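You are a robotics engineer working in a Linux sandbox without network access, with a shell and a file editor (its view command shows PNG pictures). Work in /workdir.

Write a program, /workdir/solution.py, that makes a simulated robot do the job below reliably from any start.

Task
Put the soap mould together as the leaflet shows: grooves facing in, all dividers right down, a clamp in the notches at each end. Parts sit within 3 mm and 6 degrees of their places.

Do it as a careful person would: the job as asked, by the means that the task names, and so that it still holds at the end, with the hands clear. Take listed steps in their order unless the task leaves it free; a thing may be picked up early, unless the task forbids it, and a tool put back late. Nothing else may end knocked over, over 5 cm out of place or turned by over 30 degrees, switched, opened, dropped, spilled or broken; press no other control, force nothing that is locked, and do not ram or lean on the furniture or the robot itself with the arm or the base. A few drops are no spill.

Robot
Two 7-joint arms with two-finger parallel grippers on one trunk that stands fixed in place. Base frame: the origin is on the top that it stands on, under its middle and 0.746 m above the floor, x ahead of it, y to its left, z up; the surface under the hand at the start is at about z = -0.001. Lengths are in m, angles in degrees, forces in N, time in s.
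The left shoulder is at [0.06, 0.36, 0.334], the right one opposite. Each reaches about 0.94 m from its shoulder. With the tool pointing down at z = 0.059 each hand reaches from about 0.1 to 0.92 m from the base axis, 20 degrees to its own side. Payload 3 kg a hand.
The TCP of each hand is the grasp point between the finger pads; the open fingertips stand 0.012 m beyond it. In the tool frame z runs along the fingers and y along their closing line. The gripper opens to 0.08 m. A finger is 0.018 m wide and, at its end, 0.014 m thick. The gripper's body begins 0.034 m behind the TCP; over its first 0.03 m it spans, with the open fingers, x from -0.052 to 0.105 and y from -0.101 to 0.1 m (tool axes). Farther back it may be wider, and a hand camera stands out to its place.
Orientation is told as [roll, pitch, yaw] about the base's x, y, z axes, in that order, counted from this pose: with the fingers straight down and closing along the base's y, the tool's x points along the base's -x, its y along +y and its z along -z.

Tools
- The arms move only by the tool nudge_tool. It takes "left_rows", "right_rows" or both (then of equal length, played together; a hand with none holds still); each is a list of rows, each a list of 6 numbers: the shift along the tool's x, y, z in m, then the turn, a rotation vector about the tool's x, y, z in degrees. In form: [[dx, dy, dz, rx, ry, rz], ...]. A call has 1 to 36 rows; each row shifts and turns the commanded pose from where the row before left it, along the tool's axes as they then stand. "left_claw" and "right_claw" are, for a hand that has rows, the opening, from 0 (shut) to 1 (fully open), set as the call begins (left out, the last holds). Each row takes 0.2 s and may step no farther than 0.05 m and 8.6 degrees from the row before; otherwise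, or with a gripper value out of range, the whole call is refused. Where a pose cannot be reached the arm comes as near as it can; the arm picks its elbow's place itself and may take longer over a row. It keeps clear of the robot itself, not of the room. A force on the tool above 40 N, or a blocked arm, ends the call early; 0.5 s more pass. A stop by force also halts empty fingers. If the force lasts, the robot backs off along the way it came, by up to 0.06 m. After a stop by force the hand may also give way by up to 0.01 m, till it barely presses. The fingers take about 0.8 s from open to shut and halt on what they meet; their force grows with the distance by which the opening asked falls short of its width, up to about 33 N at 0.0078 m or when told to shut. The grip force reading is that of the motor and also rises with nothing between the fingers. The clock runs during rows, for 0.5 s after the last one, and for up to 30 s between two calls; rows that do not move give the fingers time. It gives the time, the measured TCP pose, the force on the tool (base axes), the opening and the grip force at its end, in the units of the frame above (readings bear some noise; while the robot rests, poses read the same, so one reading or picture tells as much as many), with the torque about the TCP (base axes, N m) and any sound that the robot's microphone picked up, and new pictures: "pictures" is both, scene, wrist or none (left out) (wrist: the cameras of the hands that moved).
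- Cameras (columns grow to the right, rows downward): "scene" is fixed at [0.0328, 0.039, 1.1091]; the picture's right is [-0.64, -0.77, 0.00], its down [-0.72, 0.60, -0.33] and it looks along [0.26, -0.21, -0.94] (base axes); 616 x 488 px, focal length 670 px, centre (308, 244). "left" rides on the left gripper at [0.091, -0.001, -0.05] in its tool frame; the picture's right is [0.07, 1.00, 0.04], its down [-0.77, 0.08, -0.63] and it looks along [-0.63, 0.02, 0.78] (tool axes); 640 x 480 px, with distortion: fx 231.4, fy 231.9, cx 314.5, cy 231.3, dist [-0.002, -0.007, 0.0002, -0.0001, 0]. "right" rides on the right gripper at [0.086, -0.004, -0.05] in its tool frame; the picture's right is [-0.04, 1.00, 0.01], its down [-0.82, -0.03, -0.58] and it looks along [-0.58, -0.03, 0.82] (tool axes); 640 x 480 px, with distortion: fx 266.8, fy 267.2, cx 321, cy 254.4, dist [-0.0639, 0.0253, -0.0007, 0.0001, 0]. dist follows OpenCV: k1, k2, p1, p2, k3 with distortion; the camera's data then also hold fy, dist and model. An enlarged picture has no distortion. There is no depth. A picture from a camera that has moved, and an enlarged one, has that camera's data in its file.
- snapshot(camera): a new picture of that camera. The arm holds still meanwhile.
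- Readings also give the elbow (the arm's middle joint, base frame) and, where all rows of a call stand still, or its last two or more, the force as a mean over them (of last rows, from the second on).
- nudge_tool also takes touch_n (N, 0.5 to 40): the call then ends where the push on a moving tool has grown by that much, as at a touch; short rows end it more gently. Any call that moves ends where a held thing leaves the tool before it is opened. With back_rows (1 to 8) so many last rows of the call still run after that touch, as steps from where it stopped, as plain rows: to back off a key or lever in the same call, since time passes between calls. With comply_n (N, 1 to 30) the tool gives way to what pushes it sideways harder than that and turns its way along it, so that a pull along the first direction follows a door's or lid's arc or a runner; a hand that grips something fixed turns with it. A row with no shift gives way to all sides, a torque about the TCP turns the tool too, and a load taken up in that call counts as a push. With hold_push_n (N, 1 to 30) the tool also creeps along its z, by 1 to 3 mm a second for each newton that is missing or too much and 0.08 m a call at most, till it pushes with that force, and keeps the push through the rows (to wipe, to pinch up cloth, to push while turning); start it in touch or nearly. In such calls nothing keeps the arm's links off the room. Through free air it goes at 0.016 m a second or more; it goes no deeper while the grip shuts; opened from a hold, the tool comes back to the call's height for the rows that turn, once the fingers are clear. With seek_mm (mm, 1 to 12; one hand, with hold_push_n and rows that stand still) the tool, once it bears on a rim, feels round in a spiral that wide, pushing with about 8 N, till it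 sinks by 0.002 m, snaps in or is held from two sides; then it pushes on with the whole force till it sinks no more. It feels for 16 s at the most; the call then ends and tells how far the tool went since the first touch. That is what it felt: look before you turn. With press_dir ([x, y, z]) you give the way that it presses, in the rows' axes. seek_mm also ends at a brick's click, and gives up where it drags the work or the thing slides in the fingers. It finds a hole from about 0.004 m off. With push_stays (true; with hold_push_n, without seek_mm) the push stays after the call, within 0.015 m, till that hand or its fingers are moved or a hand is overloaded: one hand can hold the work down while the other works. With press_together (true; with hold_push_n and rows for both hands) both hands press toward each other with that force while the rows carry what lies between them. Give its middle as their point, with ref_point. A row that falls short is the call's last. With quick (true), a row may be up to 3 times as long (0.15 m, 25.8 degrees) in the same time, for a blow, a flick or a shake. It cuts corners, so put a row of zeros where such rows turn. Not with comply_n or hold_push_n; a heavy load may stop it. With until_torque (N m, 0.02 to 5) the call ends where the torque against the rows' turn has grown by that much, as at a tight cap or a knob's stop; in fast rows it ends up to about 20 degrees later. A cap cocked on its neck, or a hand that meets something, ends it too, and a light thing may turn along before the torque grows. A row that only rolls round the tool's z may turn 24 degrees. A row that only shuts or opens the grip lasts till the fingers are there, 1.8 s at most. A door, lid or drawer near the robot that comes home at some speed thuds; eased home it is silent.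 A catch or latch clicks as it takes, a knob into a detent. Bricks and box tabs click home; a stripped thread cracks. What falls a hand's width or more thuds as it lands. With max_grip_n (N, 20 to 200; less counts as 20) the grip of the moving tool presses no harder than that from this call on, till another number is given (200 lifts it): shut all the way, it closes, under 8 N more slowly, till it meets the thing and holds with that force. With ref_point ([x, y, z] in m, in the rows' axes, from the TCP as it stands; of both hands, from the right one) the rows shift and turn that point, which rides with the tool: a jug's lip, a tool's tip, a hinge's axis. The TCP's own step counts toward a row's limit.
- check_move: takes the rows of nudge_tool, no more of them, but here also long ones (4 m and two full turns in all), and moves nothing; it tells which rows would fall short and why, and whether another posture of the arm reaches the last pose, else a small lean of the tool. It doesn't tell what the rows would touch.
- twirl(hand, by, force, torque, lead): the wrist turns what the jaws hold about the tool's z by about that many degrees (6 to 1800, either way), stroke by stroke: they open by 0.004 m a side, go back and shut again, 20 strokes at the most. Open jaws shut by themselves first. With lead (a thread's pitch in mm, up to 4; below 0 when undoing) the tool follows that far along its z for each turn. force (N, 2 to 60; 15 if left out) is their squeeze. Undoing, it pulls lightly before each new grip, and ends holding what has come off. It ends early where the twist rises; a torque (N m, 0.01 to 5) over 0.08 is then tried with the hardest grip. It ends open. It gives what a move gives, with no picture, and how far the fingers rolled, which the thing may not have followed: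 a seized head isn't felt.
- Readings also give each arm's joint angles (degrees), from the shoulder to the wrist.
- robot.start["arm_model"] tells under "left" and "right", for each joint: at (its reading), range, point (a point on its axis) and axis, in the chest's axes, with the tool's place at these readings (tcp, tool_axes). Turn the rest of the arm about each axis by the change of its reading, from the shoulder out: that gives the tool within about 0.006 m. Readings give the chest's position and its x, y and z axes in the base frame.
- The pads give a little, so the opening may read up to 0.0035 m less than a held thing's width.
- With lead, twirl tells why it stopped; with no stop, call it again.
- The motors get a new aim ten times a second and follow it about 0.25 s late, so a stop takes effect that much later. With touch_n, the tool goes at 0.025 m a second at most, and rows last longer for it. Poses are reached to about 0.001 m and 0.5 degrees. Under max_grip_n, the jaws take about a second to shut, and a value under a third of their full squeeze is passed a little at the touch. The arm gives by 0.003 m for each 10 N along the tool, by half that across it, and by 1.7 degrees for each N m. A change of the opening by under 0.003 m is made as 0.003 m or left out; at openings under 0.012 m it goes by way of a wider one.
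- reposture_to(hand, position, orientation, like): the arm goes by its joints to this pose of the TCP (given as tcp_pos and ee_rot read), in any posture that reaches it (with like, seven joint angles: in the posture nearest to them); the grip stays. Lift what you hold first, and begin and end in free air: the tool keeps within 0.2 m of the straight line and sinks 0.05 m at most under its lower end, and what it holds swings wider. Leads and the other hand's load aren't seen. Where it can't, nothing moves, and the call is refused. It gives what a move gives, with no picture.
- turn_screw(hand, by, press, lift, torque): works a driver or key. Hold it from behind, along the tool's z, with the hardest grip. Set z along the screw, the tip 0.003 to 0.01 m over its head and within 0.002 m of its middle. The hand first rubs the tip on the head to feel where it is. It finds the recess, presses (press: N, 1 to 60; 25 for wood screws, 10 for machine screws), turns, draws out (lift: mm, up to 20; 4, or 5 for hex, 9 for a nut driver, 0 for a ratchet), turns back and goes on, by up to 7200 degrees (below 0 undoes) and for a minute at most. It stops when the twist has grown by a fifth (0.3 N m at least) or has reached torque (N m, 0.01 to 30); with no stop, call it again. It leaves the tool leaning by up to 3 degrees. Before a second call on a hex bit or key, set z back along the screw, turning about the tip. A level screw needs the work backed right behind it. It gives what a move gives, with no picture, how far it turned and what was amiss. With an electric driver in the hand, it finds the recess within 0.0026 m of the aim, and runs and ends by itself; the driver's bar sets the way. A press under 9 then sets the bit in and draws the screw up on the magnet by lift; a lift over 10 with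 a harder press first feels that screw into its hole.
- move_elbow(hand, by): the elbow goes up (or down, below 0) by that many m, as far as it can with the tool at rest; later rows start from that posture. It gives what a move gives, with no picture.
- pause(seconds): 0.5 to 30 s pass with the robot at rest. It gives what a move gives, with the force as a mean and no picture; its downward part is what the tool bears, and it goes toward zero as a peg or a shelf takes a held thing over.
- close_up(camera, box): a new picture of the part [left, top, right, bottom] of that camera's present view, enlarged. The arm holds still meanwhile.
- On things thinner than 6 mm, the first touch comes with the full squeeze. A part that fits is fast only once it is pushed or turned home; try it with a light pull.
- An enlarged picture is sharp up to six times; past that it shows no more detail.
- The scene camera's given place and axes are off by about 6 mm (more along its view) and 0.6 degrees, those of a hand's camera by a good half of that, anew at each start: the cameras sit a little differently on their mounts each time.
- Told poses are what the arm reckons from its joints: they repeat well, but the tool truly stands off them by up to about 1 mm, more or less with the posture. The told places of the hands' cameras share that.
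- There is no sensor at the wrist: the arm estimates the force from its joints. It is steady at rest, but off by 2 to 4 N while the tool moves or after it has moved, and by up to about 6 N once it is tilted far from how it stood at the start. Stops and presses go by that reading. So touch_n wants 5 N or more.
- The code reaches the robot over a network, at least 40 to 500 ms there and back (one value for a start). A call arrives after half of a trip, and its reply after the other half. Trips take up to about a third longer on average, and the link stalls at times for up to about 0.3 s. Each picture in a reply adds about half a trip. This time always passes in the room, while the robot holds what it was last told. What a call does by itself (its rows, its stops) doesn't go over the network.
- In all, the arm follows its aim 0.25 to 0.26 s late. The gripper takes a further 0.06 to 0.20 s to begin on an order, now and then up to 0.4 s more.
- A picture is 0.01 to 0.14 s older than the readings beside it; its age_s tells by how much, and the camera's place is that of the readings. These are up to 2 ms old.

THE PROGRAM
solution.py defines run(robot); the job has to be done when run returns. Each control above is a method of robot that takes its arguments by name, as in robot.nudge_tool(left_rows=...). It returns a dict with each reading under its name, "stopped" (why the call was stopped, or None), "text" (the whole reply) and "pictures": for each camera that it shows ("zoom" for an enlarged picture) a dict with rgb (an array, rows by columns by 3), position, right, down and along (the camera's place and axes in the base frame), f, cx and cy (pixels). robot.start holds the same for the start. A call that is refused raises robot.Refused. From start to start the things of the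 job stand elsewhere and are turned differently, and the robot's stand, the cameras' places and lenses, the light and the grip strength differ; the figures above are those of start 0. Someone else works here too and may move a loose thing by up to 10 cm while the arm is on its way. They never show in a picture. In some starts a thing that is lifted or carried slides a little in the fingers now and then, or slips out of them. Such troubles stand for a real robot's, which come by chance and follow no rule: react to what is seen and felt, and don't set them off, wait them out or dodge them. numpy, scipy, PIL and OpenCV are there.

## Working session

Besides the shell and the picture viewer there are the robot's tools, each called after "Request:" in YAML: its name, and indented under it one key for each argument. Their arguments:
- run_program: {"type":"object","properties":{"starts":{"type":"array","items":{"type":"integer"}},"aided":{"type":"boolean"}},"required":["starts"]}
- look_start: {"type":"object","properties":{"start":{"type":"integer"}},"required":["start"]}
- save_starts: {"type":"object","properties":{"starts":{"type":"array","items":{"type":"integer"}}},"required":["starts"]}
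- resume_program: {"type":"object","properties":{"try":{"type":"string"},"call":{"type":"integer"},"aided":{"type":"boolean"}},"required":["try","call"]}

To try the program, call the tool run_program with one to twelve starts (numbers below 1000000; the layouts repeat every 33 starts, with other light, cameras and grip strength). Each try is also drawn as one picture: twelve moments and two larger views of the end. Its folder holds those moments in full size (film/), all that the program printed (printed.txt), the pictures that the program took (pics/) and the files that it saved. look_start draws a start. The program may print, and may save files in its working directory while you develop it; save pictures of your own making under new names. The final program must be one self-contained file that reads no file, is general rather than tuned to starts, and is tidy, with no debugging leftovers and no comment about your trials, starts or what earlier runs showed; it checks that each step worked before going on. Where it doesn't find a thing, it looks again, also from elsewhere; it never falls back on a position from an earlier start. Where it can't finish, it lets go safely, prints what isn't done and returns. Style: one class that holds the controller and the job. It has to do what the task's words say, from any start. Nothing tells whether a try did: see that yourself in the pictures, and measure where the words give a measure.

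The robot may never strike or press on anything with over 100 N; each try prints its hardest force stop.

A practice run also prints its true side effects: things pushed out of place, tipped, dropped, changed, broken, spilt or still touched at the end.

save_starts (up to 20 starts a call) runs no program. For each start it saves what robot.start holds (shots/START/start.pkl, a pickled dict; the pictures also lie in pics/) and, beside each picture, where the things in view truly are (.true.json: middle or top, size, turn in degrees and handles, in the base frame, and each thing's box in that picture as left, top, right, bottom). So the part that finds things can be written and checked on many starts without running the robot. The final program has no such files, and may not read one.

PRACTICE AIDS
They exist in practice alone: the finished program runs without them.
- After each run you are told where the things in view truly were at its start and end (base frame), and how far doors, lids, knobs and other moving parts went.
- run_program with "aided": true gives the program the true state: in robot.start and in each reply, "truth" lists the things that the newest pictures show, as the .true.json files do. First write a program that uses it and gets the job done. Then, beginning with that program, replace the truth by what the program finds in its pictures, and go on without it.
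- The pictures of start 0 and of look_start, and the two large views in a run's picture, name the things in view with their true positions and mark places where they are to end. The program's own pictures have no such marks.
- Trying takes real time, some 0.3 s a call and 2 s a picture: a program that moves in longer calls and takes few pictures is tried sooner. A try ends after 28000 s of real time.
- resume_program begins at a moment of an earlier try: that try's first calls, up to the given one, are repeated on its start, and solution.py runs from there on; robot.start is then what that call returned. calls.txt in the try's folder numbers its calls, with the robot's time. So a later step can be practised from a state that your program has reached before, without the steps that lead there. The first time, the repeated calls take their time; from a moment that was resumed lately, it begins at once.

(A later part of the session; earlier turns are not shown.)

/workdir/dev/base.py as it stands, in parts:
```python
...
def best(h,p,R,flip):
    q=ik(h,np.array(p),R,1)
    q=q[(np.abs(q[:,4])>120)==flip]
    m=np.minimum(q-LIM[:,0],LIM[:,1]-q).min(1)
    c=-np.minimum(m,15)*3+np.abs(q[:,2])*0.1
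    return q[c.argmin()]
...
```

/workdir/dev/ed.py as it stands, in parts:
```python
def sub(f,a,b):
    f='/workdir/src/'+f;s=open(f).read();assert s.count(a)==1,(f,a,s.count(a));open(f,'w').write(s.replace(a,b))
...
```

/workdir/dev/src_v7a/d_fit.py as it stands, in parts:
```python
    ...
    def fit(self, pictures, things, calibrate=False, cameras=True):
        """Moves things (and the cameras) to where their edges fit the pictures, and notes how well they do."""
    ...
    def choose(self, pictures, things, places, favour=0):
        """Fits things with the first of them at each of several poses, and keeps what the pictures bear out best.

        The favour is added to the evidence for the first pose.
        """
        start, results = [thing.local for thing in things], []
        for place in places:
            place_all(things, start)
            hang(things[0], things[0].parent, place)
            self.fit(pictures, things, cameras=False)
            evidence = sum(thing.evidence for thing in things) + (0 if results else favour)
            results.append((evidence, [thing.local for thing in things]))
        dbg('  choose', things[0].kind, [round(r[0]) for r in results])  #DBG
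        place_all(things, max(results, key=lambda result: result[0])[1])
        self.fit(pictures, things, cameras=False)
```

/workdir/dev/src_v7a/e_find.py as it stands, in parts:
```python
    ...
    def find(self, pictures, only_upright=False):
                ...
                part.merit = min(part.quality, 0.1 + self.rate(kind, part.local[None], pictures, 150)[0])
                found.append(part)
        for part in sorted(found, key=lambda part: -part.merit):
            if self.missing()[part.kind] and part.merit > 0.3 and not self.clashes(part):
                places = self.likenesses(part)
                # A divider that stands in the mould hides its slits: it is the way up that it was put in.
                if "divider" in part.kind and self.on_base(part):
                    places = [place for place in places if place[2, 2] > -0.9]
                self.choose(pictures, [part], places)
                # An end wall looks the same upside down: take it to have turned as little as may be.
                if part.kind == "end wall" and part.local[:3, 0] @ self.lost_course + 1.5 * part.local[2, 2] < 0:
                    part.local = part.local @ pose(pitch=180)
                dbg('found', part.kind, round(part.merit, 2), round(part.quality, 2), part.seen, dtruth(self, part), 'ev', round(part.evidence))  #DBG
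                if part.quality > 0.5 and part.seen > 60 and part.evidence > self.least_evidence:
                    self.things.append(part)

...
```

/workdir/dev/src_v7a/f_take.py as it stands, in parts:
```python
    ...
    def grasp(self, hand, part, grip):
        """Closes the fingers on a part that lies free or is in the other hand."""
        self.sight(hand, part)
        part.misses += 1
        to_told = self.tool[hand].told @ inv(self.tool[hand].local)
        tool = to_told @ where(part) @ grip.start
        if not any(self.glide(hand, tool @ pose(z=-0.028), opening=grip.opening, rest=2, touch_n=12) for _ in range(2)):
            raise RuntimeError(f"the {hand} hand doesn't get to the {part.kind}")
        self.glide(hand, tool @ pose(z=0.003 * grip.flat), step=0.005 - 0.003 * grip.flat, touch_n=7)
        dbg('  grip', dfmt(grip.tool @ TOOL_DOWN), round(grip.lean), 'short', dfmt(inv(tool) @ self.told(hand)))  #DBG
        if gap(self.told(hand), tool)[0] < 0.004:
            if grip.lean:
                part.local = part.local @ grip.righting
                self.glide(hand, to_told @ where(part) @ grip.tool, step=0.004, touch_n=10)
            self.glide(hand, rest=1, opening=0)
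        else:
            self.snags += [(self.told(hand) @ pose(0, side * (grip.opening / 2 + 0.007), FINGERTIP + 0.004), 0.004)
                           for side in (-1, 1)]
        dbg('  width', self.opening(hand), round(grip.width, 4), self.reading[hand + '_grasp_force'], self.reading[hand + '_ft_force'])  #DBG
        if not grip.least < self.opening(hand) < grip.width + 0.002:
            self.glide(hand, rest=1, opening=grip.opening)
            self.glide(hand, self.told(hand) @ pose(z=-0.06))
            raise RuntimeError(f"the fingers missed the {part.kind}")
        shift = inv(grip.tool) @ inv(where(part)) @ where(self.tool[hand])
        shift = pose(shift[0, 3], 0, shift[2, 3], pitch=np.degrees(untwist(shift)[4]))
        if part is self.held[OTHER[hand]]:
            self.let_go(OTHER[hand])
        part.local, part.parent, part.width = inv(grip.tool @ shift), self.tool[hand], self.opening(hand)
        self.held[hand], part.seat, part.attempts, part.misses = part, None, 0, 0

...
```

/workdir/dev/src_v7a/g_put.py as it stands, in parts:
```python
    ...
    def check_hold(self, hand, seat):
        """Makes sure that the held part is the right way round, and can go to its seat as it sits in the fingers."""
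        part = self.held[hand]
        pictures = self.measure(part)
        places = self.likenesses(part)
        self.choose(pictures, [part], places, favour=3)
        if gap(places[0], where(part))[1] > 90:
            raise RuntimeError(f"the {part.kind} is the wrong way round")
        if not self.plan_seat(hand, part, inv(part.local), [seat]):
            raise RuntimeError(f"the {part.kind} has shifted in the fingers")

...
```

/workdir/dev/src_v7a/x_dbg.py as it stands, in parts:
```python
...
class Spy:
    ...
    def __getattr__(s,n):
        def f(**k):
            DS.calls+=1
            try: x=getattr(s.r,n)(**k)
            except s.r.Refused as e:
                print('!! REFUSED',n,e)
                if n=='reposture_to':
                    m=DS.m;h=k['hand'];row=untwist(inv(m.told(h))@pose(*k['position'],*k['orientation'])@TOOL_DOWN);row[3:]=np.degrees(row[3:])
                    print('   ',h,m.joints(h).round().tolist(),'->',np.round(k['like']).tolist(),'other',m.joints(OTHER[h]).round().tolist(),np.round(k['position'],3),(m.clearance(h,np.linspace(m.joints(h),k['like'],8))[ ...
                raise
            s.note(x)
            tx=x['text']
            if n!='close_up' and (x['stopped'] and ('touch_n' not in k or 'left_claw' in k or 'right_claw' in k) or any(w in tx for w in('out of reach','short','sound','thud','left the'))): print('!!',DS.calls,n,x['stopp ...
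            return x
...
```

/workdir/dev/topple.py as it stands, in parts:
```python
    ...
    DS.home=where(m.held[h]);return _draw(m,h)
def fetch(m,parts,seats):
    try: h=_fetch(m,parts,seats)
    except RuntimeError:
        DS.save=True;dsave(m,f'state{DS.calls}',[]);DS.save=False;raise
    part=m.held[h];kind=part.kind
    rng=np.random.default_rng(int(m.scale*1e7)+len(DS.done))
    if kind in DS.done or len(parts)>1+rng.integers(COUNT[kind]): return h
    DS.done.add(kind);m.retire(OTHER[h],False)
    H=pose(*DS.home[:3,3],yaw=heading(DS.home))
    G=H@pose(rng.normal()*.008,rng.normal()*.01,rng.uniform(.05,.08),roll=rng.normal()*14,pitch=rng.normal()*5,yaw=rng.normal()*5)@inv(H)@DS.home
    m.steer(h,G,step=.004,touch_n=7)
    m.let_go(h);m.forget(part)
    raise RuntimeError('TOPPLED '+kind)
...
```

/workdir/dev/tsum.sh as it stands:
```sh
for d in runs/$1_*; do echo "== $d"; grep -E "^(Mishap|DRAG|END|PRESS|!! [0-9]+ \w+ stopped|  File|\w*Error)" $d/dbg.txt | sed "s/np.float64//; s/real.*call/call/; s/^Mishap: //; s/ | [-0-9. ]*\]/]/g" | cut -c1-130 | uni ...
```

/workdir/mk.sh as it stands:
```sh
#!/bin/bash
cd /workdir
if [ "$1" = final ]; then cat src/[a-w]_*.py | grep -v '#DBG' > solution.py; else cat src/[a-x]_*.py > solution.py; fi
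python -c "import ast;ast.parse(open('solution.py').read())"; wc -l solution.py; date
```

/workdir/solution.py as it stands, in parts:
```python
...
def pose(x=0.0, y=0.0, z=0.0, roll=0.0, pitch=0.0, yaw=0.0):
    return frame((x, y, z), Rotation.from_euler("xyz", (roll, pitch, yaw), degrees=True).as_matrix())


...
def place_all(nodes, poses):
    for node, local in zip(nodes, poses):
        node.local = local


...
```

```bash
cd /workdir && grep -n "^FETCH\|grip\|pull\|width\|ASIDE\|HANDOVER" runs/060_start1986/dbg.txt | cut -c1-150; grep "^   m" runs/060_start1986/dbg.txt | grep stopped | cut -c1-200; ls runs/060_start1986
```

```text
36:FETCH long wall right 9.3 clock 118.8 real 115 cpu 28 call 77
38:  grip [-49.4 0.0 17.7 | 0.0 0.0 0.0] 0 short [-0.4 -0.6 0.8 | -0.0 0.1 -0.2]
39:  width 0.0118 0.0119 31.7 [-1.0, -0.4, 2.0]
40:  pull 2.0 [-0.3  0.3 -1.1]
51:FETCH long wall left 29.2 clock 185.4 real 191 cpu 33 call 121
53:  grip [-80.0 0.0 19.6 | 0.0 -32.0 0.0] 0 short [0.4 0.3 -0.4 | -0.1 -0.1 0.0]
54:  width 0.0118 0.0119 32.4 [4.5, -1.3, 1.0]
55:  pull 1.0 [ 3.5 -1.9 -0.1]
56:HANDOVER long wall left [[50.0, -25.0, 1.0, 147.0, 14.0, 70.0, 17.0], [28.0, 8.0, 4.0, 120.0, 36.0, 86.0, -131.0]] real 214 cpu 35 call 134
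60:  grip [49.4 0.0 17.7 | 0.0 0.0 180.0] 0 short [-0.2 0.0 0.7 | -0.0 0.3 0.0]
61:  width 0.0118 0.0119 31.7 [-0.7, -1.2, 2.8]
72:FETCH end wall left 0.2 clock 273.3 real 304 cpu 38 call 184
74:  grip [0.0 0.0 13.8 | 0.0 0.0 180.0] 0 short [-0.4 -0.3 0.6 | 0.0 -0.1 -0.1]
75:  width 0.01 0.0099 32.2 [2.7, -1.5, -0.3]
76:  pull -0.3 [1.9 0.  0.5]
87:FETCH end wall right 9.6 clock 324.1 real 384 cpu 44 call 224
89:  grip [-19.8 0.0 20.8 | 0.0 0.0 0.0] 0 short [-0.0 -0.3 -0.8 | -0.2 -0.3 0.0]
90:  width 0.0092 0.0099 32.1 [-2.3, -0.7, 3.2]
91:  pull 3.2 [-0.8 -1.3  0.5]
102:FETCH long divider right 3.5 clock 376.7 real 453 cpu 46 call 264
104:  grip [47.5 0.0 18.7 | 0.0 0.0 180.0] 0 short [-0.3 -0.3 0.3 | 0.0 -0.2 -0.5]
105:  width 0.003 0.003 31.9 [-0.1, -0.2, 0.8]
106:  pull 0.8 [-0.8  0.6 -0.3]
117:FETCH cross divider left 2.4 clock 428.6 real 538 cpu 52 call 303
119:  grip [19.8 0.0 18.7 | 0.0 0.0 0.0] 0 short [0.1 -0.4 -0.4 | -0.0 -0.0 0.1]
120:  width 0.003 0.003 32.2 [2.6, -1.7, 0.8]
121:  pull 0.8 [ 1.4 -1.2  0.6]
136:FETCH cross divider right 4.2 clock 490.1 real 633 cpu 59 call 355
138:  grip [29.7 0.0 20.4 | 31.3 0.0 177.3] 0 short [-0.8 0.6 -0.4 | -0.1 0.0 -0.0]
139:  width 0.0022 0.003 31.5 [-1.3, -0.7, 1.9]
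140:  pull 1.9 [-1.3  0.6  0. ]
155:FETCH cross divider left 5.8 clock 553.4 real 732 cpu 64 call 408
163:FETCH cross divider left 35.6 clock 643.0 real 793 cpu 69 call 450
165:  grip [41.5 0.0 19.7 | 0.0 10.0 0.0] 55 short [-0.5 -0.0 -7.0 | 0.1 0.3 0.1]
166:  width 0.0207 0.003 0.1 [1.0, -1.7, -0.4]
171:FETCH clamp left 13.5 clock 724.2 real 856 cpu 77 call 494
173:  grip [-55.4 0.0 19.0 | 15.7 0.0 179.3] 0 short [-0.0 0.2 0.1 | -0.2 0.3 0.3]
174:  width 0.0152 0.0158 32.2 [3.3, 0.0, 0.1]
175:  pull 0.1 [ 2.7 -0.1 -2. ]
176:ASIDE clamp left 38 [434.8 507.9 10.4 | 0.3 0.1 93.0] real 894 cpu 78 call 507
179:FETCH cross divider right 14.9 clock 828.5 real 940 cpu 86 call 543
181:  grip [-29.7 0.0 20.4 | 0.0 -20.0 0.0] 55 short [0.2 0.0 -0.2 | 0.0 -0.2 -0.1]
182:  width 0.003 0.003 31.5 [-3.3, 14.2, 1.0]
183:  pull 1.0 [-1.6  0.5 -0.4]
200:FETCH clamp left 3.4 clock 897.1 real 1058 cpu 89 call 596
202:  grip [21.8 0.0 18.0 | 0.0 0.0 0.0] 0 short [-0.0 -0.8 -0.0 | 0.1 -0.3 0.1]
203:  width 0.0152 0.0158 31.6 [2.2, -1.3, -1.2]
204:  pull -1.2 [ 3.  -1.7 -2.2]
217:FETCH clamp left 13.7 clock 955.3 real 1125 cpu 93 call 642
219:  grip [21.8 0.0 19.6 | 31.3 0.0 177.3] 0 short [-0.5 -0.4 -0.8 | -0.0 -0.2 0.2]
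220:  width 0.0152 0.0158 31.6 [2.2, 0.3, 0.6]
221:  pull 0.6 [ 1.6 -0.3 -1.7]
calls.txt
dbg.txt
film
film.png
pics
printed.txt
solution.py
```

```bash
cd /workdir && export OPENBLAS_NUM_THREADS=1 && cat > /tmp/e.py <<'E'
exec(open('dev/ed.py').read())
sub('d_fit.py','''        The favour is added to the evidence for the first pose.
''','''        The favour is added to the evidence for the first pose.  Returns the winner's lead over the next best.
''')
sub('d_fit.py','''        place_all(things, max(results, key=lambda result: result[0])[1])
        self.fit(pictures, things, cameras=False)
''','''        results = sorted(results, key=lambda result: -result[0])[:2]
        place_all(things, results[0][1])
        self.fit(pictures, things, cameras=False)
        return results[0][0] - results[-1][0]
''')
sub('e_find.py','''                self.choose(pictures, [part], places)
''','''                part.certainty = self.choose(pictures, [part], places)
''')
sub('g_put.py','''        self.choose(pictures, [part], places, favour=3)
''','''        part.certainty = self.choose(pictures, [part], places, favour=3 + part.certainty / 2)
''')
sub('f_take.py','grip.tool, step=0.004, touch_n=10)','grip.tool, step=0.002, touch_n=10)')
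sub('x_dbg.py',"('touch_n' not in k or 'left_claw' in k","('as was asked' not in x['stopped'] or 'left_claw' in k")
E
python /tmp/e.py && ./mk.sh final && python dev/arity.py && ./mk.sh && sed -i 's/if kind in DS.done or/if DS.off or kind in DS.done or/; s/^def fetch(m,parts,seats):/def fetch(m,parts,seats):\n    DS.off=any(t["name"]=="soap mould base" and abs(t["centre"][0]-.263)<.002 and abs(t["centre"][1]-.112)<.002 for t in DS.truth.values())/' dev/topple.py && cat dev/topple.py >> solution.py && tail -22 solution.py
```

```text
1769 solution.py
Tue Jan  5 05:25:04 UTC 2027
undefined set()
long [] leftovers []
1867 solution.py
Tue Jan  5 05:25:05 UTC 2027
    except Exception: print('\n'.join(l for l in traceback.format_exc().split('\n') if 'File' in l or 'Error' in l))
    print('END',dtime(),dcheck() if DS.recent else '')

MOST_MISHAPS=22
_fetch=MouldAssembler.fetch;_draw=MouldAssembler.draw_out;DS.done=set();DS.save=False
def draw_out(m,h):
    DS.home=where(m.held[h]);return _draw(m,h)
def fetch(m,parts,seats):
    DS.off=any(t["name"]=="soap mould base" and abs(t["centre"][0]-.263)<.002 and abs(t["centre"][1]-.112)<.002 for t in DS.truth.values())
    try: h=_fetch(m,parts,seats)
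    except RuntimeError:
        DS.save=True;dsave(m,f'state{DS.calls}',[]);DS.save=False;raise
    part=m.held[h];kind=part.kind
    rng=np.random.default_rng(int(m.scale*1e7)+len(DS.done))
    if DS.off or kind in DS.done or len(parts)>1+rng.integers(COUNT[kind]): return h
    DS.done.add(kind);m.retire(OTHER[h],False)
    H=pose(*DS.home[:3,3],yaw=heading(DS.home))
    G=H@pose(rng.normal()*.008,rng.normal()*.01,rng.uniform(.05,.08),roll=rng.normal()*14,pitch=rng.normal()*5,yaw=rng.normal()*5)@inv(H)@DS.home
    m.steer(h,G,step=.004,touch_n=7)
    m.let_go(h);m.forget(part)
    raise RuntimeError('TOPPLED '+kind)
MouldAssembler.fetch=fetch;MouldAssembler.draw_out=draw_out
```

Request:
run_program:
  starts: [1986,333,341,347,353,360]
  aided: true

```text
start 1986: the program ran to its end; ended at 1071 s after 720 calls; force stops 0; side effects: none; picture: runs/061_start1986/film.png
truly, at the start (base frame, m): soap mould base middle [0.263, 0.112, 0.017], turned 171.0 degrees; long wall middle [0.279, 0.384, 0.033], turned 93.0 degrees; end wall middle [0.273, -0.106, 0.029], turned 3.0 degrees; mould clamp middle [0.273, -0.294, 0.022], turned -76.0 degrees; long wall middle [0.23, 0.382, 0.033], turned -87.0 degrees; end wall middle [0.275, -0.146, 0.029], turned -177.0 degrees; mould clamp middle [0.246, -0.368, 0.016], turned 138.0 degrees; long divider middle [0.336, 0.377, 0.034], turned -87.0 degrees; cross divider middle [0.277, -0.183, 0.034], turned 3.0 degrees; cross divider middle [0.279, -0.218, 0.034], turned 3.0 degrees; cross divider middle [0.301, -0.247, 0.033], turned 1.0 degrees; mould leaflet middle [0.526, 0.089, 0.13], turned -87.0 degrees; carboy pump middle [0.921, 0.074, 0.259], slid to -0.0 (shut 0.0, open 0.03);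 mould parts board middle [0.294, 0.078, 0.008], turned -87.0 degrees; lantern button middle [0.842, -0.47, 0.161], slid to -0.0 (shut 0.0, open 0.005)
truly, at the end (base frame, m): soap mould base middle [0.263, 0.112, 0.017], turned 171.0 degrees; long wall middle [0.273, 0.178, 0.044], turned 171.0 degrees; end wall middle [0.358, 0.096, 0.048], turned 81.0 degrees; mould clamp middle [0.378, 0.093, 0.061], turned -9.0 degrees; long wall middle [0.252, 0.046, 0.043], turned -9.0 degrees; end wall middle [0.167, 0.127, 0.046], turned -99.0 degrees; mould clamp middle [0.147, 0.131, 0.059], turned -9.0 degrees; long divider middle [0.262, 0.111, 0.052], turned -9.0 degrees; cross divider middle [0.308, 0.104, 0.053], turned 81.0 degrees; cross divider middle [0.262, 0.111, 0.052], turned -99.0 degrees; cross divider middle [0.216, 0.119, 0.052], turned -99.0 degrees
truly, parts that move: carboy pump slides from 0 (shut) to 30 (open) mm: -0 at the start, -0 to -0 on the way, -0 at the end; lantern button slides from 0 (shut) to 5 (open) mm: -0 at the start, -0 to -0 on the way, -0 at the end; emergency lamp crank turns from 0 (shut) to 360 (open) degrees: 0 at the start, 0 to 0 on the way, 0 at the end

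start 333: the program ran to its end; ended at 2279 s after 1187 calls; force stops 0; side effects: none; picture: runs/061_start333/film.png
truly, at the start (base frame, m): soap mould base middle [0.34, 0.16, 0.014], turned -98.0 degrees; long wall middle [0.412, 0.44, 0.028], turned 79.0 degrees; end wall middle [0.29, -0.025, 0.024], turned -11.0 degrees; mould clamp middle [0.271, -0.215, 0.017], turned 74.0 degrees; long wall middle [0.365, 0.45, 0.028], turned -101.0 degrees; end wall middle [0.282, -0.063, 0.024], turned 169.0 degrees; mould clamp middle [0.21, -0.242, 0.012], turned -116.0 degrees; long divider middle [0.465, 0.42, 0.029], turned -101.0 degrees; cross divider middle [0.275, -0.098, 0.029], turned -11.0 degrees; cross divider middle [0.268, -0.133, 0.029], turned -11.0 degrees; cross divider middle [0.262, -0.167, 0.029], turned -11.0 degrees; mould leaflet middle [0.581, 0.1, 0.126], turned -101.0 degrees; mould parts board middle [0.354, 0.145, 0.004], turned -101.0 degrees; lantern button middle [0.744, -0.444, 0.159], slid to -0.0 (shut 0.0, open 0.005); rechargeable lantern middle [0.785, -0.483, 0.229], turned -133.0 degrees
truly, at the end (base frame, m): soap mould base middle [0.34, 0.16, 0.014], turned -98.0 degrees; long wall middle [0.275, 0.17, 0.04], turned -98.0 degrees; end wall middle [0.353, 0.253, 0.044], turned 172.0 degrees; mould clamp middle [0.324, 0.047, 0.056], turned 82.0 degrees; long wall middle [0.405, 0.151, 0.04], turned 82.0 degrees; end wall middle [0.326, 0.066, 0.044], turned -8.0 degrees; mould clamp middle [0.356, 0.273, 0.056], turned 82.0 degrees; long divider middle [0.34, 0.16, 0.049], turned -98.0 degrees; cross divider middle [0.346, 0.206, 0.049], turned -8.0 degrees; cross divider middle [0.333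, 0.115, 0.049], turned -8.0 degrees; cross divider middle [0.339, 0.16, 0.049], turned -8.0 degrees; emergency lamp crank middle [0.722, -0.703, 0.181], turned to 0.0 degrees (shut 0.0, open 360.0)
truly, parts that move: lantern button slides from 0 (shut) to 5 (open) mm: -0 at the start, -0 to -0 on the way, -0 at the end; carboy pump slides from 0 (shut) to 30 (open) mm: -0 at the start, -0 to -0 on the way, -0 at the end; emergency lamp crank turns from 0 (shut) to 360 (open) degrees: 0 at the start, 0 to 0 on the way, 0 at the end

start 341: the program ran to its end; ended at 1491 s after 986 calls; force stops 0; side effects: none; picture: runs/061_start341/film.png
truly, at the start (base frame, m): soap mould base middle [0.3, 0.127, 0.017], turned -97.0 degrees; long wall middle [0.353, 0.44, 0.032], turned 83.0 degrees; end wall middle [0.262, -0.04, 0.028], turned -7.0 degrees; mould clamp middle [0.223, -0.228, 0.021], turned 93.0 degrees; long wall middle [0.304, 0.446, 0.032], turned -97.0 degrees; end wall middle [0.258, -0.079, 0.028], turned 173.0 degrees; mould clamp middle [0.235, -0.283, 0.021], turned 81.0 degrees; long divider middle [0.407, 0.423, 0.032], turned -97.0 degrees; cross divider middle [0.253, -0.116, 0.032], turned -7.0 degrees; cross divider middle [0.249, -0.151, 0.032], turned -7.0 degrees; cross divider middle [0.244, -0.186, 0.032], turned -7.0 degrees; mould leaflet middle [0.544, 0.108, 0.129], turned -97.0 degrees; mould parts board middle [0.315, 0.137, 0.007], turned -97.0 degrees; lantern button middle [0.767, -0.424, 0.159], slid to -0.0 (shut 0.0, open 0.005); carboy pump middle [0.922, -0.007, 0.258], slid to -0.0 (shut 0.0, open 0.03); rechargeable lantern middle [0.813, -0.448, 0.223], turned -117.0 degrees
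truly, at the end (base frame, m): soap mould base middle [0.3, 0.127, 0.017], turned -97.0 degrees; long wall middle [0.234, 0.136, 0.043], turned -97.0 degrees; end wall middle [0.288, 0.032, 0.047], turned -7.0 degrees; mould clamp middle [0.315, 0.243, 0.06], turned 83.0 degrees; long wall middle [0.366, 0.119, 0.043], turned 83.0 degrees; end wall middle [0.312, 0.222, 0.047], turned 172.0 degrees; mould clamp middle [0.285, 0.012, 0.06], turned -97.0 degrees; long divider middle [0.3, 0.127, 0.052], turned -97.0 degrees; cross divider middle [0.306, 0.173, 0.052], turned 173.0 degrees; cross divider middle [0.3, 0.127, 0.052], turned 173.0 degrees; cross divider middle [0.294, 0.081, 0.052], turned -8.0 degrees; emergency lamp crank middle [0.743, -0.683, 0.183], turned to 0.0 degrees (shut 0.0, open 360.0)
truly, parts that move: lantern button slides from 0 (shut) to 5 (open) mm: -0 at the start, -0 to -0 on the way, -0 at the end; carboy pump slides from 0 (shut) to 30 (open) mm: -0 at the start, -0 to -0 on the way, -0 at the end; emergency lamp crank turns from 0 (shut) to 360 (open) degrees: 0 at the start, 0 to 0 on the way, 0 at the end

start 347: the program ran to its end; ended at 1333 s after 831 calls; force stops 0; side effects: none; picture: runs/061_start347/film.png
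truly, at the start (base frame, m): soap mould base middle [0.329, -0.094, 0.013], turned -78.0 degrees; long wall middle [0.282, 0.207, 0.028], turned 102.0 degrees; end wall middle [0.352, -0.275, 0.024], turned 13.0 degrees; mould clamp middle [0.409, -0.471, 0.017], turned -61.0 degrees; long wall middle [0.235, 0.197, 0.028], turned -78.0 degrees; end wall middle [0.367, -0.312, 0.024], turned -168.0 degrees; mould clamp middle [0.416, -0.585, 0.007], turned 96.0 degrees; long divider middle [0.338, 0.21, 0.029], turned -68.0 degrees; cross divider middle [0.374, -0.347, 0.029], turned 12.0 degrees; cross divider middle [0.382, -0.382, 0.029], turned 12.0 degrees; cross divider middle [0.39, -0.416, 0.029], turned 12.0 degrees; mould leaflet middle [0.574, -0.04, 0.125], turned -78.0 degrees; mould parts board middle [0.348, -0.09, 0.004], turned -78.0 degrees; carboy pump middle [0.969, 0.002, 0.255], slid to -0.0 (shut 0.0, open 0.03)
truly, at the end (base frame, m): soap mould base middle [0.329, -0.094, 0.013], turned -78.0 degrees; long wall middle [0.393, -0.08, 0.04], turned 102.0 degrees; end wall middle [0.35, -0.188, 0.044], turned 13.0 degrees; mould clamp middle [0.354, -0.207, 0.057], turned 102.0 degrees; long wall middle [0.264, -0.108, 0.04], turned -77.0 degrees; end wall middle [0.308, -0.001, 0.044], turned -167.0 degrees; mould clamp middle [0.303, 0.019, 0.057], turned 102.0 degrees; long divider middle [0.329, -0.094, 0.049], turned -77.0 degrees; cross divider middle [0.339, -0.139, 0.049], turned -168.0 degrees; cross divider middle [0.319, -0.049, 0.049], turned -167.0 degrees; cross divider middle [0.329, -0.094, 0.049], turned 12.0 degrees
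truly, parts that move: carboy pump slides from 0 (shut) to 30 (open) mm: -0 at the start, -0 to -0 on the way, -0 at the end

start 353: the program ran to its end; ended at 1973 s after 1077 calls; force stops 0; side effects: none; picture: runs/061_start353/film.png
truly, at the start (base frame, m): soap mould base middle [0.283, -0.068, 0.014], turned -92.0 degrees; long wall middle [0.289, 0.236, 0.028], turned 97.0 degrees; end wall middle [0.316, -0.232, 0.024], turned 7.0 degrees; mould clamp middle [0.358, -0.436, 0.018], turned -111.0 degrees; long wall middle [0.242, 0.231, 0.028], turned -83.0 degrees; end wall middle [0.321, -0.269, 0.024], turned -173.0 degrees; mould clamp middle [0.281, -0.484, 0.013], turned 100.0 degrees; long divider middle [0.343, 0.233, 0.029], turned -83.0 degrees; cross divider middle [0.325, -0.304, 0.029], turned 7.0 degrees; cross divider middle [0.329, -0.338, 0.029], turned 7.0 degrees; cross divider middle [0.333, -0.372, 0.029], turned 7.0 degrees; mould leaflet middle [0.553, -0.027, 0.127], turned -83.0 degrees; carboy pump middle [0.938, -0.03, 0.256], slid to -0.0 (shut 0.0, open 0.03); mould parts board middle [0.323, -0.055, 0.005], turned -83.0 degrees
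truly, at the end (base frame, m): soap mould base middle [0.283, -0.068, 0.014], turned -92.0 degrees; long wall middle [0.347, -0.07, 0.04], turned 88.0 degrees; end wall middle [0.28, -0.16, 0.043], turned -1.0 degrees; mould clamp middle [0.288, 0.043, 0.056], turned -91.0 degrees; long wall middle [0.22, -0.066, 0.04], turned -92.0 degrees; end wall middle [0.287, 0.024, 0.043], turned 178.0 degrees; mould clamp middle [0.279, -0.18, 0.056], turned -91.0 degrees; long divider middle [0.284, -0.068, 0.048], turned 88.0 degrees; cross divider middle [0.285, -0.024, 0.048], turned 179.0 degrees; cross divider middle [0.283, -0.068, 0.048], turned 178.0 degrees; cross divider middle [0.282, -0.112, 0.048], turned 178.0 degrees
truly, parts that move: carboy pump slides from 0 (shut) to 30 (open) mm: -0 at the start, -0 to -0 on the way, -0 at the end

start 360: the program ran to its end; ended at 1779 s after 1115 calls; force stops 0; side effects: none; picture: runs/061_start360/film.png
truly, at the start (base frame, m): soap mould base middle [0.305, 0.04, 0.011], turned -83.0 degrees; long wall middle [0.287, 0.35, 0.026], turned 104.0 degrees; end wall middle [0.3, -0.125, 0.022], turned 6.0 degrees; mould clamp middle [0.322, -0.321, 0.015], turned 85.0 degrees; long wall middle [0.232, 0.341, 0.026], turned -84.0 degrees; end wall middle [0.304, -0.162, 0.022], turned -174.0 degrees; mould clamp middle [0.339, -0.419, 0.01], turned -168.0 degrees; cross divider middle [0.307, -0.197, 0.026], turned 6.0 degrees; cross divider middle [0.311, -0.231, 0.026], turned 6.0 degrees; cross divider middle [0.314, -0.265, 0.026], turned 6.0 degrees; mould leaflet middle [0.54, 0.077, 0.124], turned -84.0 degrees; carboy pump middle [0.927, 0.083, 0.253], slid to -0.0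 (shut 0.0, open 0.03)
truly, at the end (base frame, m): soap mould base middle [0.302, 0.047, 0.011], turned -83.0 degrees; long wall middle [0.239, 0.039, 0.037], turned -83.0 degrees; end wall middle [0.314, -0.045, 0.041], turned 7.0 degrees; mould clamp middle [0.316, -0.064, 0.053], turned -82.0 degrees; long wall middle [0.366, 0.056, 0.037], turned 97.0 degrees; end wall middle [0.291, 0.139, 0.041], turned -173.0 degrees; mould clamp middle [0.288, 0.159, 0.053], turned -82.0 degrees; long divider middle [0.303, 0.047, 0.045], turned 97.0 degrees; cross divider middle [0.303, 0.047, 0.045], turned 7.0 degrees; cross divider middle [0.308, 0.003, 0.045], turned -173.0 degrees; cross divider middle [0.297, 0.092, 0.045], turned -173.0 degrees
truly, parts that move: carboy pump slides from 0 (shut) to 30 (open) mm: -0 at the start, -0 to -0 on the way, -0 at the end; lantern button slides from 0 (shut) to 5 (open) mm: -0 at the start, -0 to -0 on the way, -0 at the end
```

```bash
cd /workdir && bash dev/tsum.sh 061; grep -c ASIDE runs/061_*/dbg.txt
```

```text
== runs/061_start1986
the cross divider is not where it was;the fingers missed the cross divider;END call 720 OK [1.2 1. ];
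== runs/061_start333
TOPPLED long wall;      2 no hand could take the long wall as it lay;DRAG long wall ('left', (2.4), '[381.4 452.6 64.5]', '[29.5 -5.2 0.0]') call 177;no hand could take the long wall as it lay;TOPPLED end wall;no hand could take the end wall as it lay;DRAG end wall ('right', (0.0), '[296.4 -45.0 47.4]', '[-16.7 24.9 0.0]') call 434;      2 no hand could take the end wall as it lay;DRAG end wall ('right', (0.0), '[296.1 -44.9 47.2]', '[29.4 -5.8 0.0]') call 505;no hand could take the end wall as it lay;TOPPLED long divider;TOPPLED cross divider;!! 997 nudge_tool stopped in row 5 (left hand): the held thing left the tool; the commanded pose is now the measured one | ['stopp;the clamp has slipped out of the fingers;TOPPLED clamp;the clamp is not where it was;END call 1187 OK [1.2 0.3];
== runs/061_start341
!! 82 nudge_tool stopped in row 9 (left hand): the held thing left the tool; the commanded pose is now the measured one | ['stoppe;the long wall has slipped out of the fingers;!! 121 nudge_tool stopped in row 5 (left hand): the held thing left the tool; the commanded pose is now the measured one | ['stopp;the long wall has slipped out of the fingers;!! 192 nudge_tool stopped in row 4 (left hand): the force on the tool changed by as much as was asked; the commanded pose now lies;!! 193 nudge_tool stopped in row 1 (left hand): the force on the tool changed by as much as was asked; the commanded pose now lies;the left hand doesn't get to the long wall;TOPPLED long divider;      2 the fingers missed the long wall;DRAG long wall ('left', (3.1), '[375.2 438.6 39.6]', '[-29.8 3.4 0.0]') call 333;no hand could take the long wall as it lay;TOPPLED end wall;TOPPLED cross divider;TOPPLED clamp;END call 986 OK [1.2 0.7];
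== runs/061_start347
TOPPLED long wall;TOPPLED end wall;TOPPLED long divider;the fingers missed the long divider;TOPPLED cross divider;TOPPLED clamp;END call 831 OK [1.5 0.6];
== runs/061_start353
TOPPLED long wall;TOPPLED end wall;TOPPLED long divider;      5 the fingers missed the long divider;TOPPLED cross divider;!! 923 nudge_tool stopped in row 5 (right hand): the held thing left the tool; the commanded pose is now the measured one | ['stop;the clamp has slipped out of the fingers;TOPPLED clamp;END call 1077 OK [1.5 0.8];
== runs/061_start360
TOPPLED long wall;      3 the fingers missed the long wall;DRAG long wall ('right', (2.3), '[317.0 306.5 60.2]', '[-15.3 -25.8 0.0]') call 354;no hand could take the long wall as it lay;the fingers missed the long wall;TOPPLED end wall;!! 658 nudge_tool stopped in row 10 (right hand): the held thing left the tool; the commanded pose is now the measured one | ['sto;the long divider has slipped out of the fingers;TOPPLED cross divider;TOPPLED clamp;END call 1115 OK [1.2 0.8];
runs/061_start1986/dbg.txt:1
runs/061_start333/dbg.txt:0
runs/061_start341/dbg.txt:0
runs/061_start347/dbg.txt:0
runs/061_start353/dbg.txt:0
runs/061_start360/dbg.txt:0
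```

```bash
cd /workdir && ./mk.sh final && python dev/arity.py && rm -rf dev/src_v7 && cp -r src dev/src_v7 && cp solution.py dev/solution_v7.py && grep -n "dbg\|DS\.\|truth\|open(\|pickle" solution.py; grep -n "#" solution.py | cut -c1-150; md5sum solution.py
```

```text
1769 solution.py
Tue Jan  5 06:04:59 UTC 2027
undefined set()
long [] leftovers []
23:# The arms.
33:# The arms keep to the table, which ends this far behind the leaflet.
39:# The things, in mm before their common scale is measured: size, then (middle, size) of each cut.
60:# The board that the job stands on, and the pairs of pegs on it: their height (m) and place (in half lengths of a part).
63:# Where along its length a part may be gripped.
66:# As a part goes in: how far its first end leads, and how far that end keeps from its wall at first.
69:# A part that stands this high (m) in its seat is not yet right down.
71:# What it adds to the cost of a plan to pass a part to the other hand, or to move another part aside first.
74:# The range of (red - blue) / (red + blue) of each thing.
329:    # ---------------------------------------------------------------- moving
550:    # ---------------------------------------------------------------- looking
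629:    # ---------------------------------------------------------------- fitting things to pictures
827:    # ---------------------------------------------------------------- finding things
990:                # A divider that stands in the mould hides its slits: it is the way up that it was put in.
994:                # An end wall looks the same upside down: take it to have turned as little as may be.
1065:    # ---------------------------------------------------------------- taking parts
1379:    # ---------------------------------------------------------------- putting parts in
1563:    # ---------------------------------------------------------------- the job
a0c5bf1659220f6691305b98b458e5db  solution.py
```

Request:
run_program:
  starts: [1992,1993,1994,1995,1996,1997]

```text
start 1992: the program ran to its end; ended at 2621 s after 1560 calls; force stops 3, the hardest at 42 N; side effects: none; picture: runs/062_start1992/film.png
truly, at the start (base frame, m): soap mould base middle [0.301, 0.094, 0.013], turned -91.0 degrees; long wall middle [0.336, 0.378, 0.027], turned 96.0 degrees; end wall middle [0.287, -0.078, 0.023], turned -1.0 degrees; mould clamp middle [0.308, -0.252, 0.016], turned 97.0 degrees; long wall middle [0.28, 0.382, 0.027], turned -91.0 degrees; end wall middle [0.286, -0.115, 0.023], turned -2.0 degrees; mould clamp middle [0.239, -0.345, 0.006], turned -131.0 degrees; long divider middle [0.376, 0.371, 0.028], turned -91.0 degrees; cross divider middle [0.286, -0.15, 0.028], turned -1.0 degrees; cross divider middle [0.301, -0.177, 0.027], turned -4.0 degrees; cross divider middle [0.284, -0.217, 0.028], turned -1.0 degrees; mould leaflet middle [0.551, 0.087, 0.126], turned -91.0 degrees; carboy pump middle [0.952, 0.014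, 0.255], slid to -0.0 (shut 0.0, open 0.03)
truly, at the end (base frame, m): soap mould base middle [0.302, 0.099, 0.013], turned -91.0 degrees; long wall middle [0.469, -0.333, 0.016], turned -2.0 degrees; end wall middle [0.288, -0.073, 0.023], turned -1.0 degrees; mould clamp middle [0.309, -0.247, 0.016], turned 97.0 degrees; long wall middle [0.282, 0.388, 0.027], turned -92.0 degrees; end wall middle [0.287, -0.11, 0.023], turned -2.0 degrees; mould clamp middle [0.239, -0.345, 0.006], turned -131.0 degrees; long divider middle [0.376, 0.376, 0.027], turned -91.0 degrees; cross divider middle [0.286, -0.144, 0.028], turned -1.0 degrees; cross divider middle [0.302, -0.179, 0.016], turned -2.0 degrees; cross divider middle [0.285, -0.21, 0.027], turned -1.0 degrees
truly, parts that move: carboy pump slides from 0 (shut) to 30 (open) mm: -0 at the start, -0 to -0 on the way, -0 at the end; emergency lamp crank turns from 0 (shut) to 360 (open) degrees: 0 at the start, 0 to 0 on the way, 0 at the end
Mishap: the mould is not where it was
Mishap: the mould is not where it was
Mishap: the long wall is not to be made out
Mishap: the long wall can't be brought to its place as it was held
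Mishap: the long wall is not where it was
Mishap: the long wall is not where it was
Mishap: the mould is not where it was
Mishap: the mould is not where it was
Mishap: the mould is not where it was
Mishap: the long wall is not where it was
Mishap: the long wall is not where it was
Mishap: the long wall can't be brought to its place as it was held
Mishap: the long wall is not where it was
Mishap: the long wall is not where it was
Mishap: the long wall is not where it was
Mishap: the fingers missed the long wall
Mishap: the long wall is not where it was
Mishap: the long wall is not where it was
Mishap: the fingers missed the long wall
Mishap: the fingers missed the long wall
Mishap: the fingers missed the long wall
Mishap: the long wall is not where it was
Mishap: the long wall is not where it was
Mishap: the fingers missed the long wall
Mishap: the fingers missed the long wall
Mishap: the mould is not where it was
Mishap: the mould is not where it was
Mishap: the mould is not where it was
Mishap: the long wall is not where it was
Mishap: the fingers missed the long wall
Not done: long wall, end wall, long divider, cross divider, clamp

start 1993: the program ran to its end; ended at 1168 s after 669 calls; force stops 0; side effects: none; picture: runs/062_start1993/film.png
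truly, at the start (base frame, m): soap mould base middle [0.266, 0.017, 0.009], turned -5.0 degrees; long wall middle [0.339, 0.232, 0.024], turned 82.0 degrees; end wall middle [0.247, -0.217, 0.02], turned -8.0 degrees; mould clamp middle [0.222, -0.405, 0.014], turned 98.0 degrees; long wall middle [0.294, 0.238, 0.024], turned -98.0 degrees; end wall middle [0.241, -0.253, 0.02], turned 172.0 degrees; mould clamp middle [0.214, -0.509, 0.009], turned 131.0 degrees; long divider middle [0.39, 0.215, 0.025], turned -98.0 degrees; cross divider middle [0.237, -0.288, 0.025], turned -8.0 degrees; cross divider middle [0.232, -0.32, 0.025], turned -8.0 degrees; cross divider middle [0.227, -0.353, 0.025], turned -8.0 degrees; mould leaflet middle [0.528, -0.087, 0.124], turned -99.0 degrees; mould parts board middle [0.298, -0.052, 0.002], turned -98.0 degrees
truly, at the end (base frame, m): soap mould base middle [0.266, 0.017, 0.009], turned -5.0 degrees; long wall middle [0.272, 0.079, 0.034], turned 175.0 degrees; end wall middle [0.356, 0.009, 0.039], turned 85.0 degrees; mould clamp middle [0.375, 0.007, 0.051], turned 175.0 degrees; long wall middle [0.261, -0.046, 0.034], turned -5.0 degrees; end wall middle [0.176, 0.025, 0.037], turned -95.0 degrees; mould clamp middle [0.157, 0.026, 0.049], turned 175.0 degrees; long divider middle [0.266, 0.017, 0.042], turned -5.0 degrees; cross divider middle [0.266, 0.017, 0.042], turned 85.0 degrees; cross divider middle [0.223, 0.021, 0.042], turned -95.0 degrees; cross divider middle [0.309, 0.013, 0.043], turned 85.0 degrees; lantern button middle [0.714, -0.704, 0.156], slid to -0.0 (shut 0.0, open 0.005); rechargeable lantern middle [0.768, -0.713, 0.223], turned -100.0 degrees
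truly, parts that move: lantern button slides from 0 (shut) to 5 (open) mm: -0 at the start, -0 to -0 on the way, -0 at the end; carboy pump slides from 0 (shut) to 30 (open) mm: -0 at the start, -0 to -0 on the way, -0 at the end
Mishap: the long wall has slipped out of the fingers
Mishap: the clamp has slipped out of the fingers
The mould is put together.

start 1994: the program ran to its end; ended at 877 s after 560 calls; force stops 0; side effects: none; picture: runs/062_start1994/film.png
truly, at the start (base frame, m): soap mould base middle [0.321, 0.052, 0.015], turned -79.0 degrees; long wall middle [0.316, 0.332, 0.029], turned 95.0 degrees; end wall middle [0.332, -0.115, 0.025], turned 8.0 degrees; mould clamp middle [0.36, -0.305, 0.018], turned 110.0 degrees; long wall middle [0.247, 0.337, 0.029], turned -82.0 degrees; end wall middle [0.337, -0.152, 0.025], turned -172.0 degrees; mould clamp middle [0.38, -0.374, 0.013], turned -45.0 degrees; long divider middle [0.347, 0.342, 0.029], turned -82.0 degrees; cross divider middle [0.342, -0.186, 0.029], turned 8.0 degrees; cross divider middle [0.347, -0.219, 0.029], turned 8.0 degrees; cross divider middle [0.352, -0.252, 0.029], turned 8.0 degrees; mould leaflet middle [0.564, 0.092, 0.128], turned -82.0 degrees; mould parts board middle [0.335, 0.059, 0.006], turned -82.0 degrees
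truly, at the end (base frame, m): soap mould base middle [0.321, 0.052, 0.015], turned -79.0 degrees; long wall middle [0.259, 0.04, 0.04], turned -79.0 degrees; end wall middle [0.338, -0.036, 0.043], turned 11.0 degrees; mould clamp middle [0.343, -0.055, 0.055], turned -78.0 degrees; long wall middle [0.382, 0.065, 0.04], turned 101.0 degrees; end wall middle [0.302, 0.141, 0.043], turned -169.0 degrees; mould clamp middle [0.299, 0.16, 0.055], turned -79.0 degrees; long divider middle [0.32, 0.052, 0.048], turned -79.0 degrees; cross divider middle [0.312, 0.095, 0.048], turned -169.0 degrees; cross divider middle [0.32, 0.052, 0.048], turned 11.0 degrees; cross divider middle [0.329, 0.009, 0.048], turned 11.0 degrees
The mould is put together.

start 1995: the program ran to its end; ended at 667 s after 540 calls; force stops 0; side effects: none; picture: runs/062_start1995/film.png
truly, at the start (base frame, m): soap mould base middle [0.306, -0.025, 0.018], turned -82.0 degrees; long wall middle [0.27, 0.276, 0.032], turned -81.0 degrees; end wall middle [0.313, -0.181, 0.029], turned 9.0 degrees; mould clamp middle [0.355, -0.347, 0.022], turned 107.0 degrees; long wall middle [0.225, 0.269, 0.032], turned -81.0 degrees; end wall middle [0.318, -0.217, 0.029], turned -171.0 degrees; mould clamp middle [0.287, -0.441, 0.017], turned 103.0 degrees; long divider middle [0.32, 0.274, 0.033], turned -81.0 degrees; cross divider middle [0.324, -0.252, 0.033], turned 9.0 degrees; cross divider middle [0.329, -0.284, 0.033], turned 9.0 degrees; cross divider middle [0.334, -0.317, 0.033], turned 9.0 degrees; mould leaflet middle [0.549, 0.014, 0.132], turned -80.0 degrees; mould parts board middle [0.314, -0.007, 0.01], turned -81.0 degrees; carboy pump middle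 [0.946, 0.032, 0.261], slid to -0.0 (shut 0.0, open 0.03)
truly, at the end (base frame, m): soap mould base middle [0.306, -0.025, 0.018], turned -82.0 degrees; long wall middle [0.368, -0.016, 0.043], turned 98.0 degrees; end wall middle [0.319, -0.114, 0.047], turned 8.0 degrees; mould clamp middle [0.321, -0.133, 0.059], turned -82.0 degrees; long wall middle [0.244, -0.034, 0.043], turned -82.0 degrees; end wall middle [0.294, 0.064, 0.047], turned -172.0 degrees; mould clamp middle [0.291, 0.083, 0.059], turned -82.0 degrees; long divider middle [0.307, -0.025, 0.052], turned -82.0 degrees; cross divider middle [0.307, -0.025, 0.052], turned 8.0 degrees; cross divider middle [0.313, -0.068, 0.052], turned 8.0 degrees; cross divider middle [0.3, 0.018, 0.052], turned 8.0 degrees
truly, parts that move: carboy pump slides from 0 (shut) to 30 (open) mm: -0 at the start, -0 to -0 on the way, -0 at the end; lantern button slides from 0 (shut) to 5 (open) mm: -0 at the start, -0 to -0 on the way, -0 at the end
The mould is put together.

start 1996: the program ran to its end; ended at 713 s after 574 calls; force stops 0; side effects: none; picture: runs/062_start1996/film.png
truly, at the start (base frame, m): soap mould base middle [0.292, -0.034, 0.015], turned -171.0 degrees; long wall middle [0.27, 0.291, 0.031], turned 98.0 degrees; end wall middle [0.312, -0.2, 0.027], turned 8.0 degrees; mould clamp middle [0.352, -0.387, 0.02], turned 92.0 degrees; long wall middle [0.221, 0.284, 0.031], turned -82.0 degrees; end wall middle [0.318, -0.239, 0.027], turned -172.0 degrees; mould clamp middle [0.355, -0.495, 0.015], turned -115.0 degrees; long divider middle [0.328, 0.29, 0.032], turned -82.0 degrees; cross divider middle [0.323, -0.276, 0.032], turned 8.0 degrees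; cross divider middle [0.328, -0.311, 0.032], turned 8.0 degrees; cross divider middle [0.334, -0.346, 0.032], turned 8.0 degrees; mould leaflet middle [0.544, 0.02, 0.128], turned -82.0 degrees; mould parts board middle [0.315, -0.013, 0.007], turned -82.0 degrees; carboy pump middle [0.925, 0.031, 0.257], slid to -0.0 (shut 0.0, open 0.03)
truly, at the end (base frame, m): soap mould base middle [0.292, -0.034, 0.015], turned -171.0 degrees; long wall middle [0.281, 0.032, 0.042], turned -171.0 degrees; end wall middle [0.196, -0.05, 0.045], turned -81.0 degrees; mould clamp middle [0.407, -0.015, 0.06], turned 10.0 degrees; long wall middle [0.303, -0.1, 0.042], turned 10.0 degrees; end wall middle [0.387, -0.018, 0.047], turned 99.0 degrees; mould clamp middle [0.176, -0.053, 0.058], turned 10.0 degrees; long divider middle [0.292, -0.034, 0.051], turned -171.0 degrees; cross divider middle [0.338, -0.026, 0.051], turned 99.0 degrees; cross divider middle [0.245, -0.041, 0.05], turned -81.0 degrees; cross divider middle [0.292, -0.034, 0.051], turned 99.0 degrees
truly, parts that move: carboy pump slides from 0 (shut) to 30 (open) mm: -0 at the start, -0 to -0 on the way, -0 at the end
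Mishap: the clamp has not stayed in its place
The mould is put together.

start 1997: the program ran to its end; ended at 620 s after 529 calls; force stops 0; side effects: none; picture: runs/062_start1997/film.png
truly, at the start (base frame, m): soap mould base middle [0.329, -0.094, 0.013], turned -78.0 degrees; long wall middle [0.282, 0.207, 0.028], turned 102.0 degrees; end wall middle [0.352, -0.275, 0.024], turned 13.0 degrees; mould clamp middle [0.409, -0.471, 0.017], turned -61.0 degrees; long wall middle [0.235, 0.197, 0.028], turned -78.0 degrees; end wall middle [0.367, -0.312, 0.024], turned -168.0 degrees; mould clamp middle [0.416, -0.585, 0.007], turned 96.0 degrees; long divider middle [0.338, 0.21, 0.029], turned -68.0 degrees; cross divider middle [0.374, -0.347, 0.029], turned 12.0 degrees; cross divider middle [0.382, -0.382, 0.029], turned 12.0 degrees; cross divider middle [0.39, -0.416, 0.029], turned 12.0 degrees; mould leaflet middle [0.574, -0.04, 0.125], turned -78.0 degrees; mould parts board middle [0.348, -0.09, 0.004], turned -78.0 degrees; carboy pump middle [0.969, 0.002, 0.255], slid to -0.0 (shut 0.0, open 0.03)
truly, at the end (base frame, m): soap mould base middle [0.329, -0.094, 0.013], turned -78.0 degrees; long wall middle [0.393, -0.079, 0.04], turned 102.0 degrees; end wall middle [0.349, -0.187, 0.044], turned 12.0 degrees; mould clamp middle [0.354, -0.206, 0.057], turned -78.0 degrees; long wall middle [0.264, -0.108, 0.04], turned -78.0 degrees; end wall middle [0.308, 0.0, 0.044], turned -168.0 degrees; mould clamp middle [0.304, 0.02, 0.057], turned 103.0 degrees; long divider middle [0.328, -0.093, 0.049], turned -78.0 degrees; cross divider middle [0.339, -0.139, 0.049], turned -168.0 degrees; cross divider middle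 [0.329, -0.093, 0.049], turned 12.0 degrees; cross divider middle [0.319, -0.048, 0.049], turned 13.0 degrees
truly, parts that move: carboy pump slides from 0 (shut) to 30 (open) mm: -0 at the start, -0 to -0 on the way, -0 at the end
The mould is put together.
```

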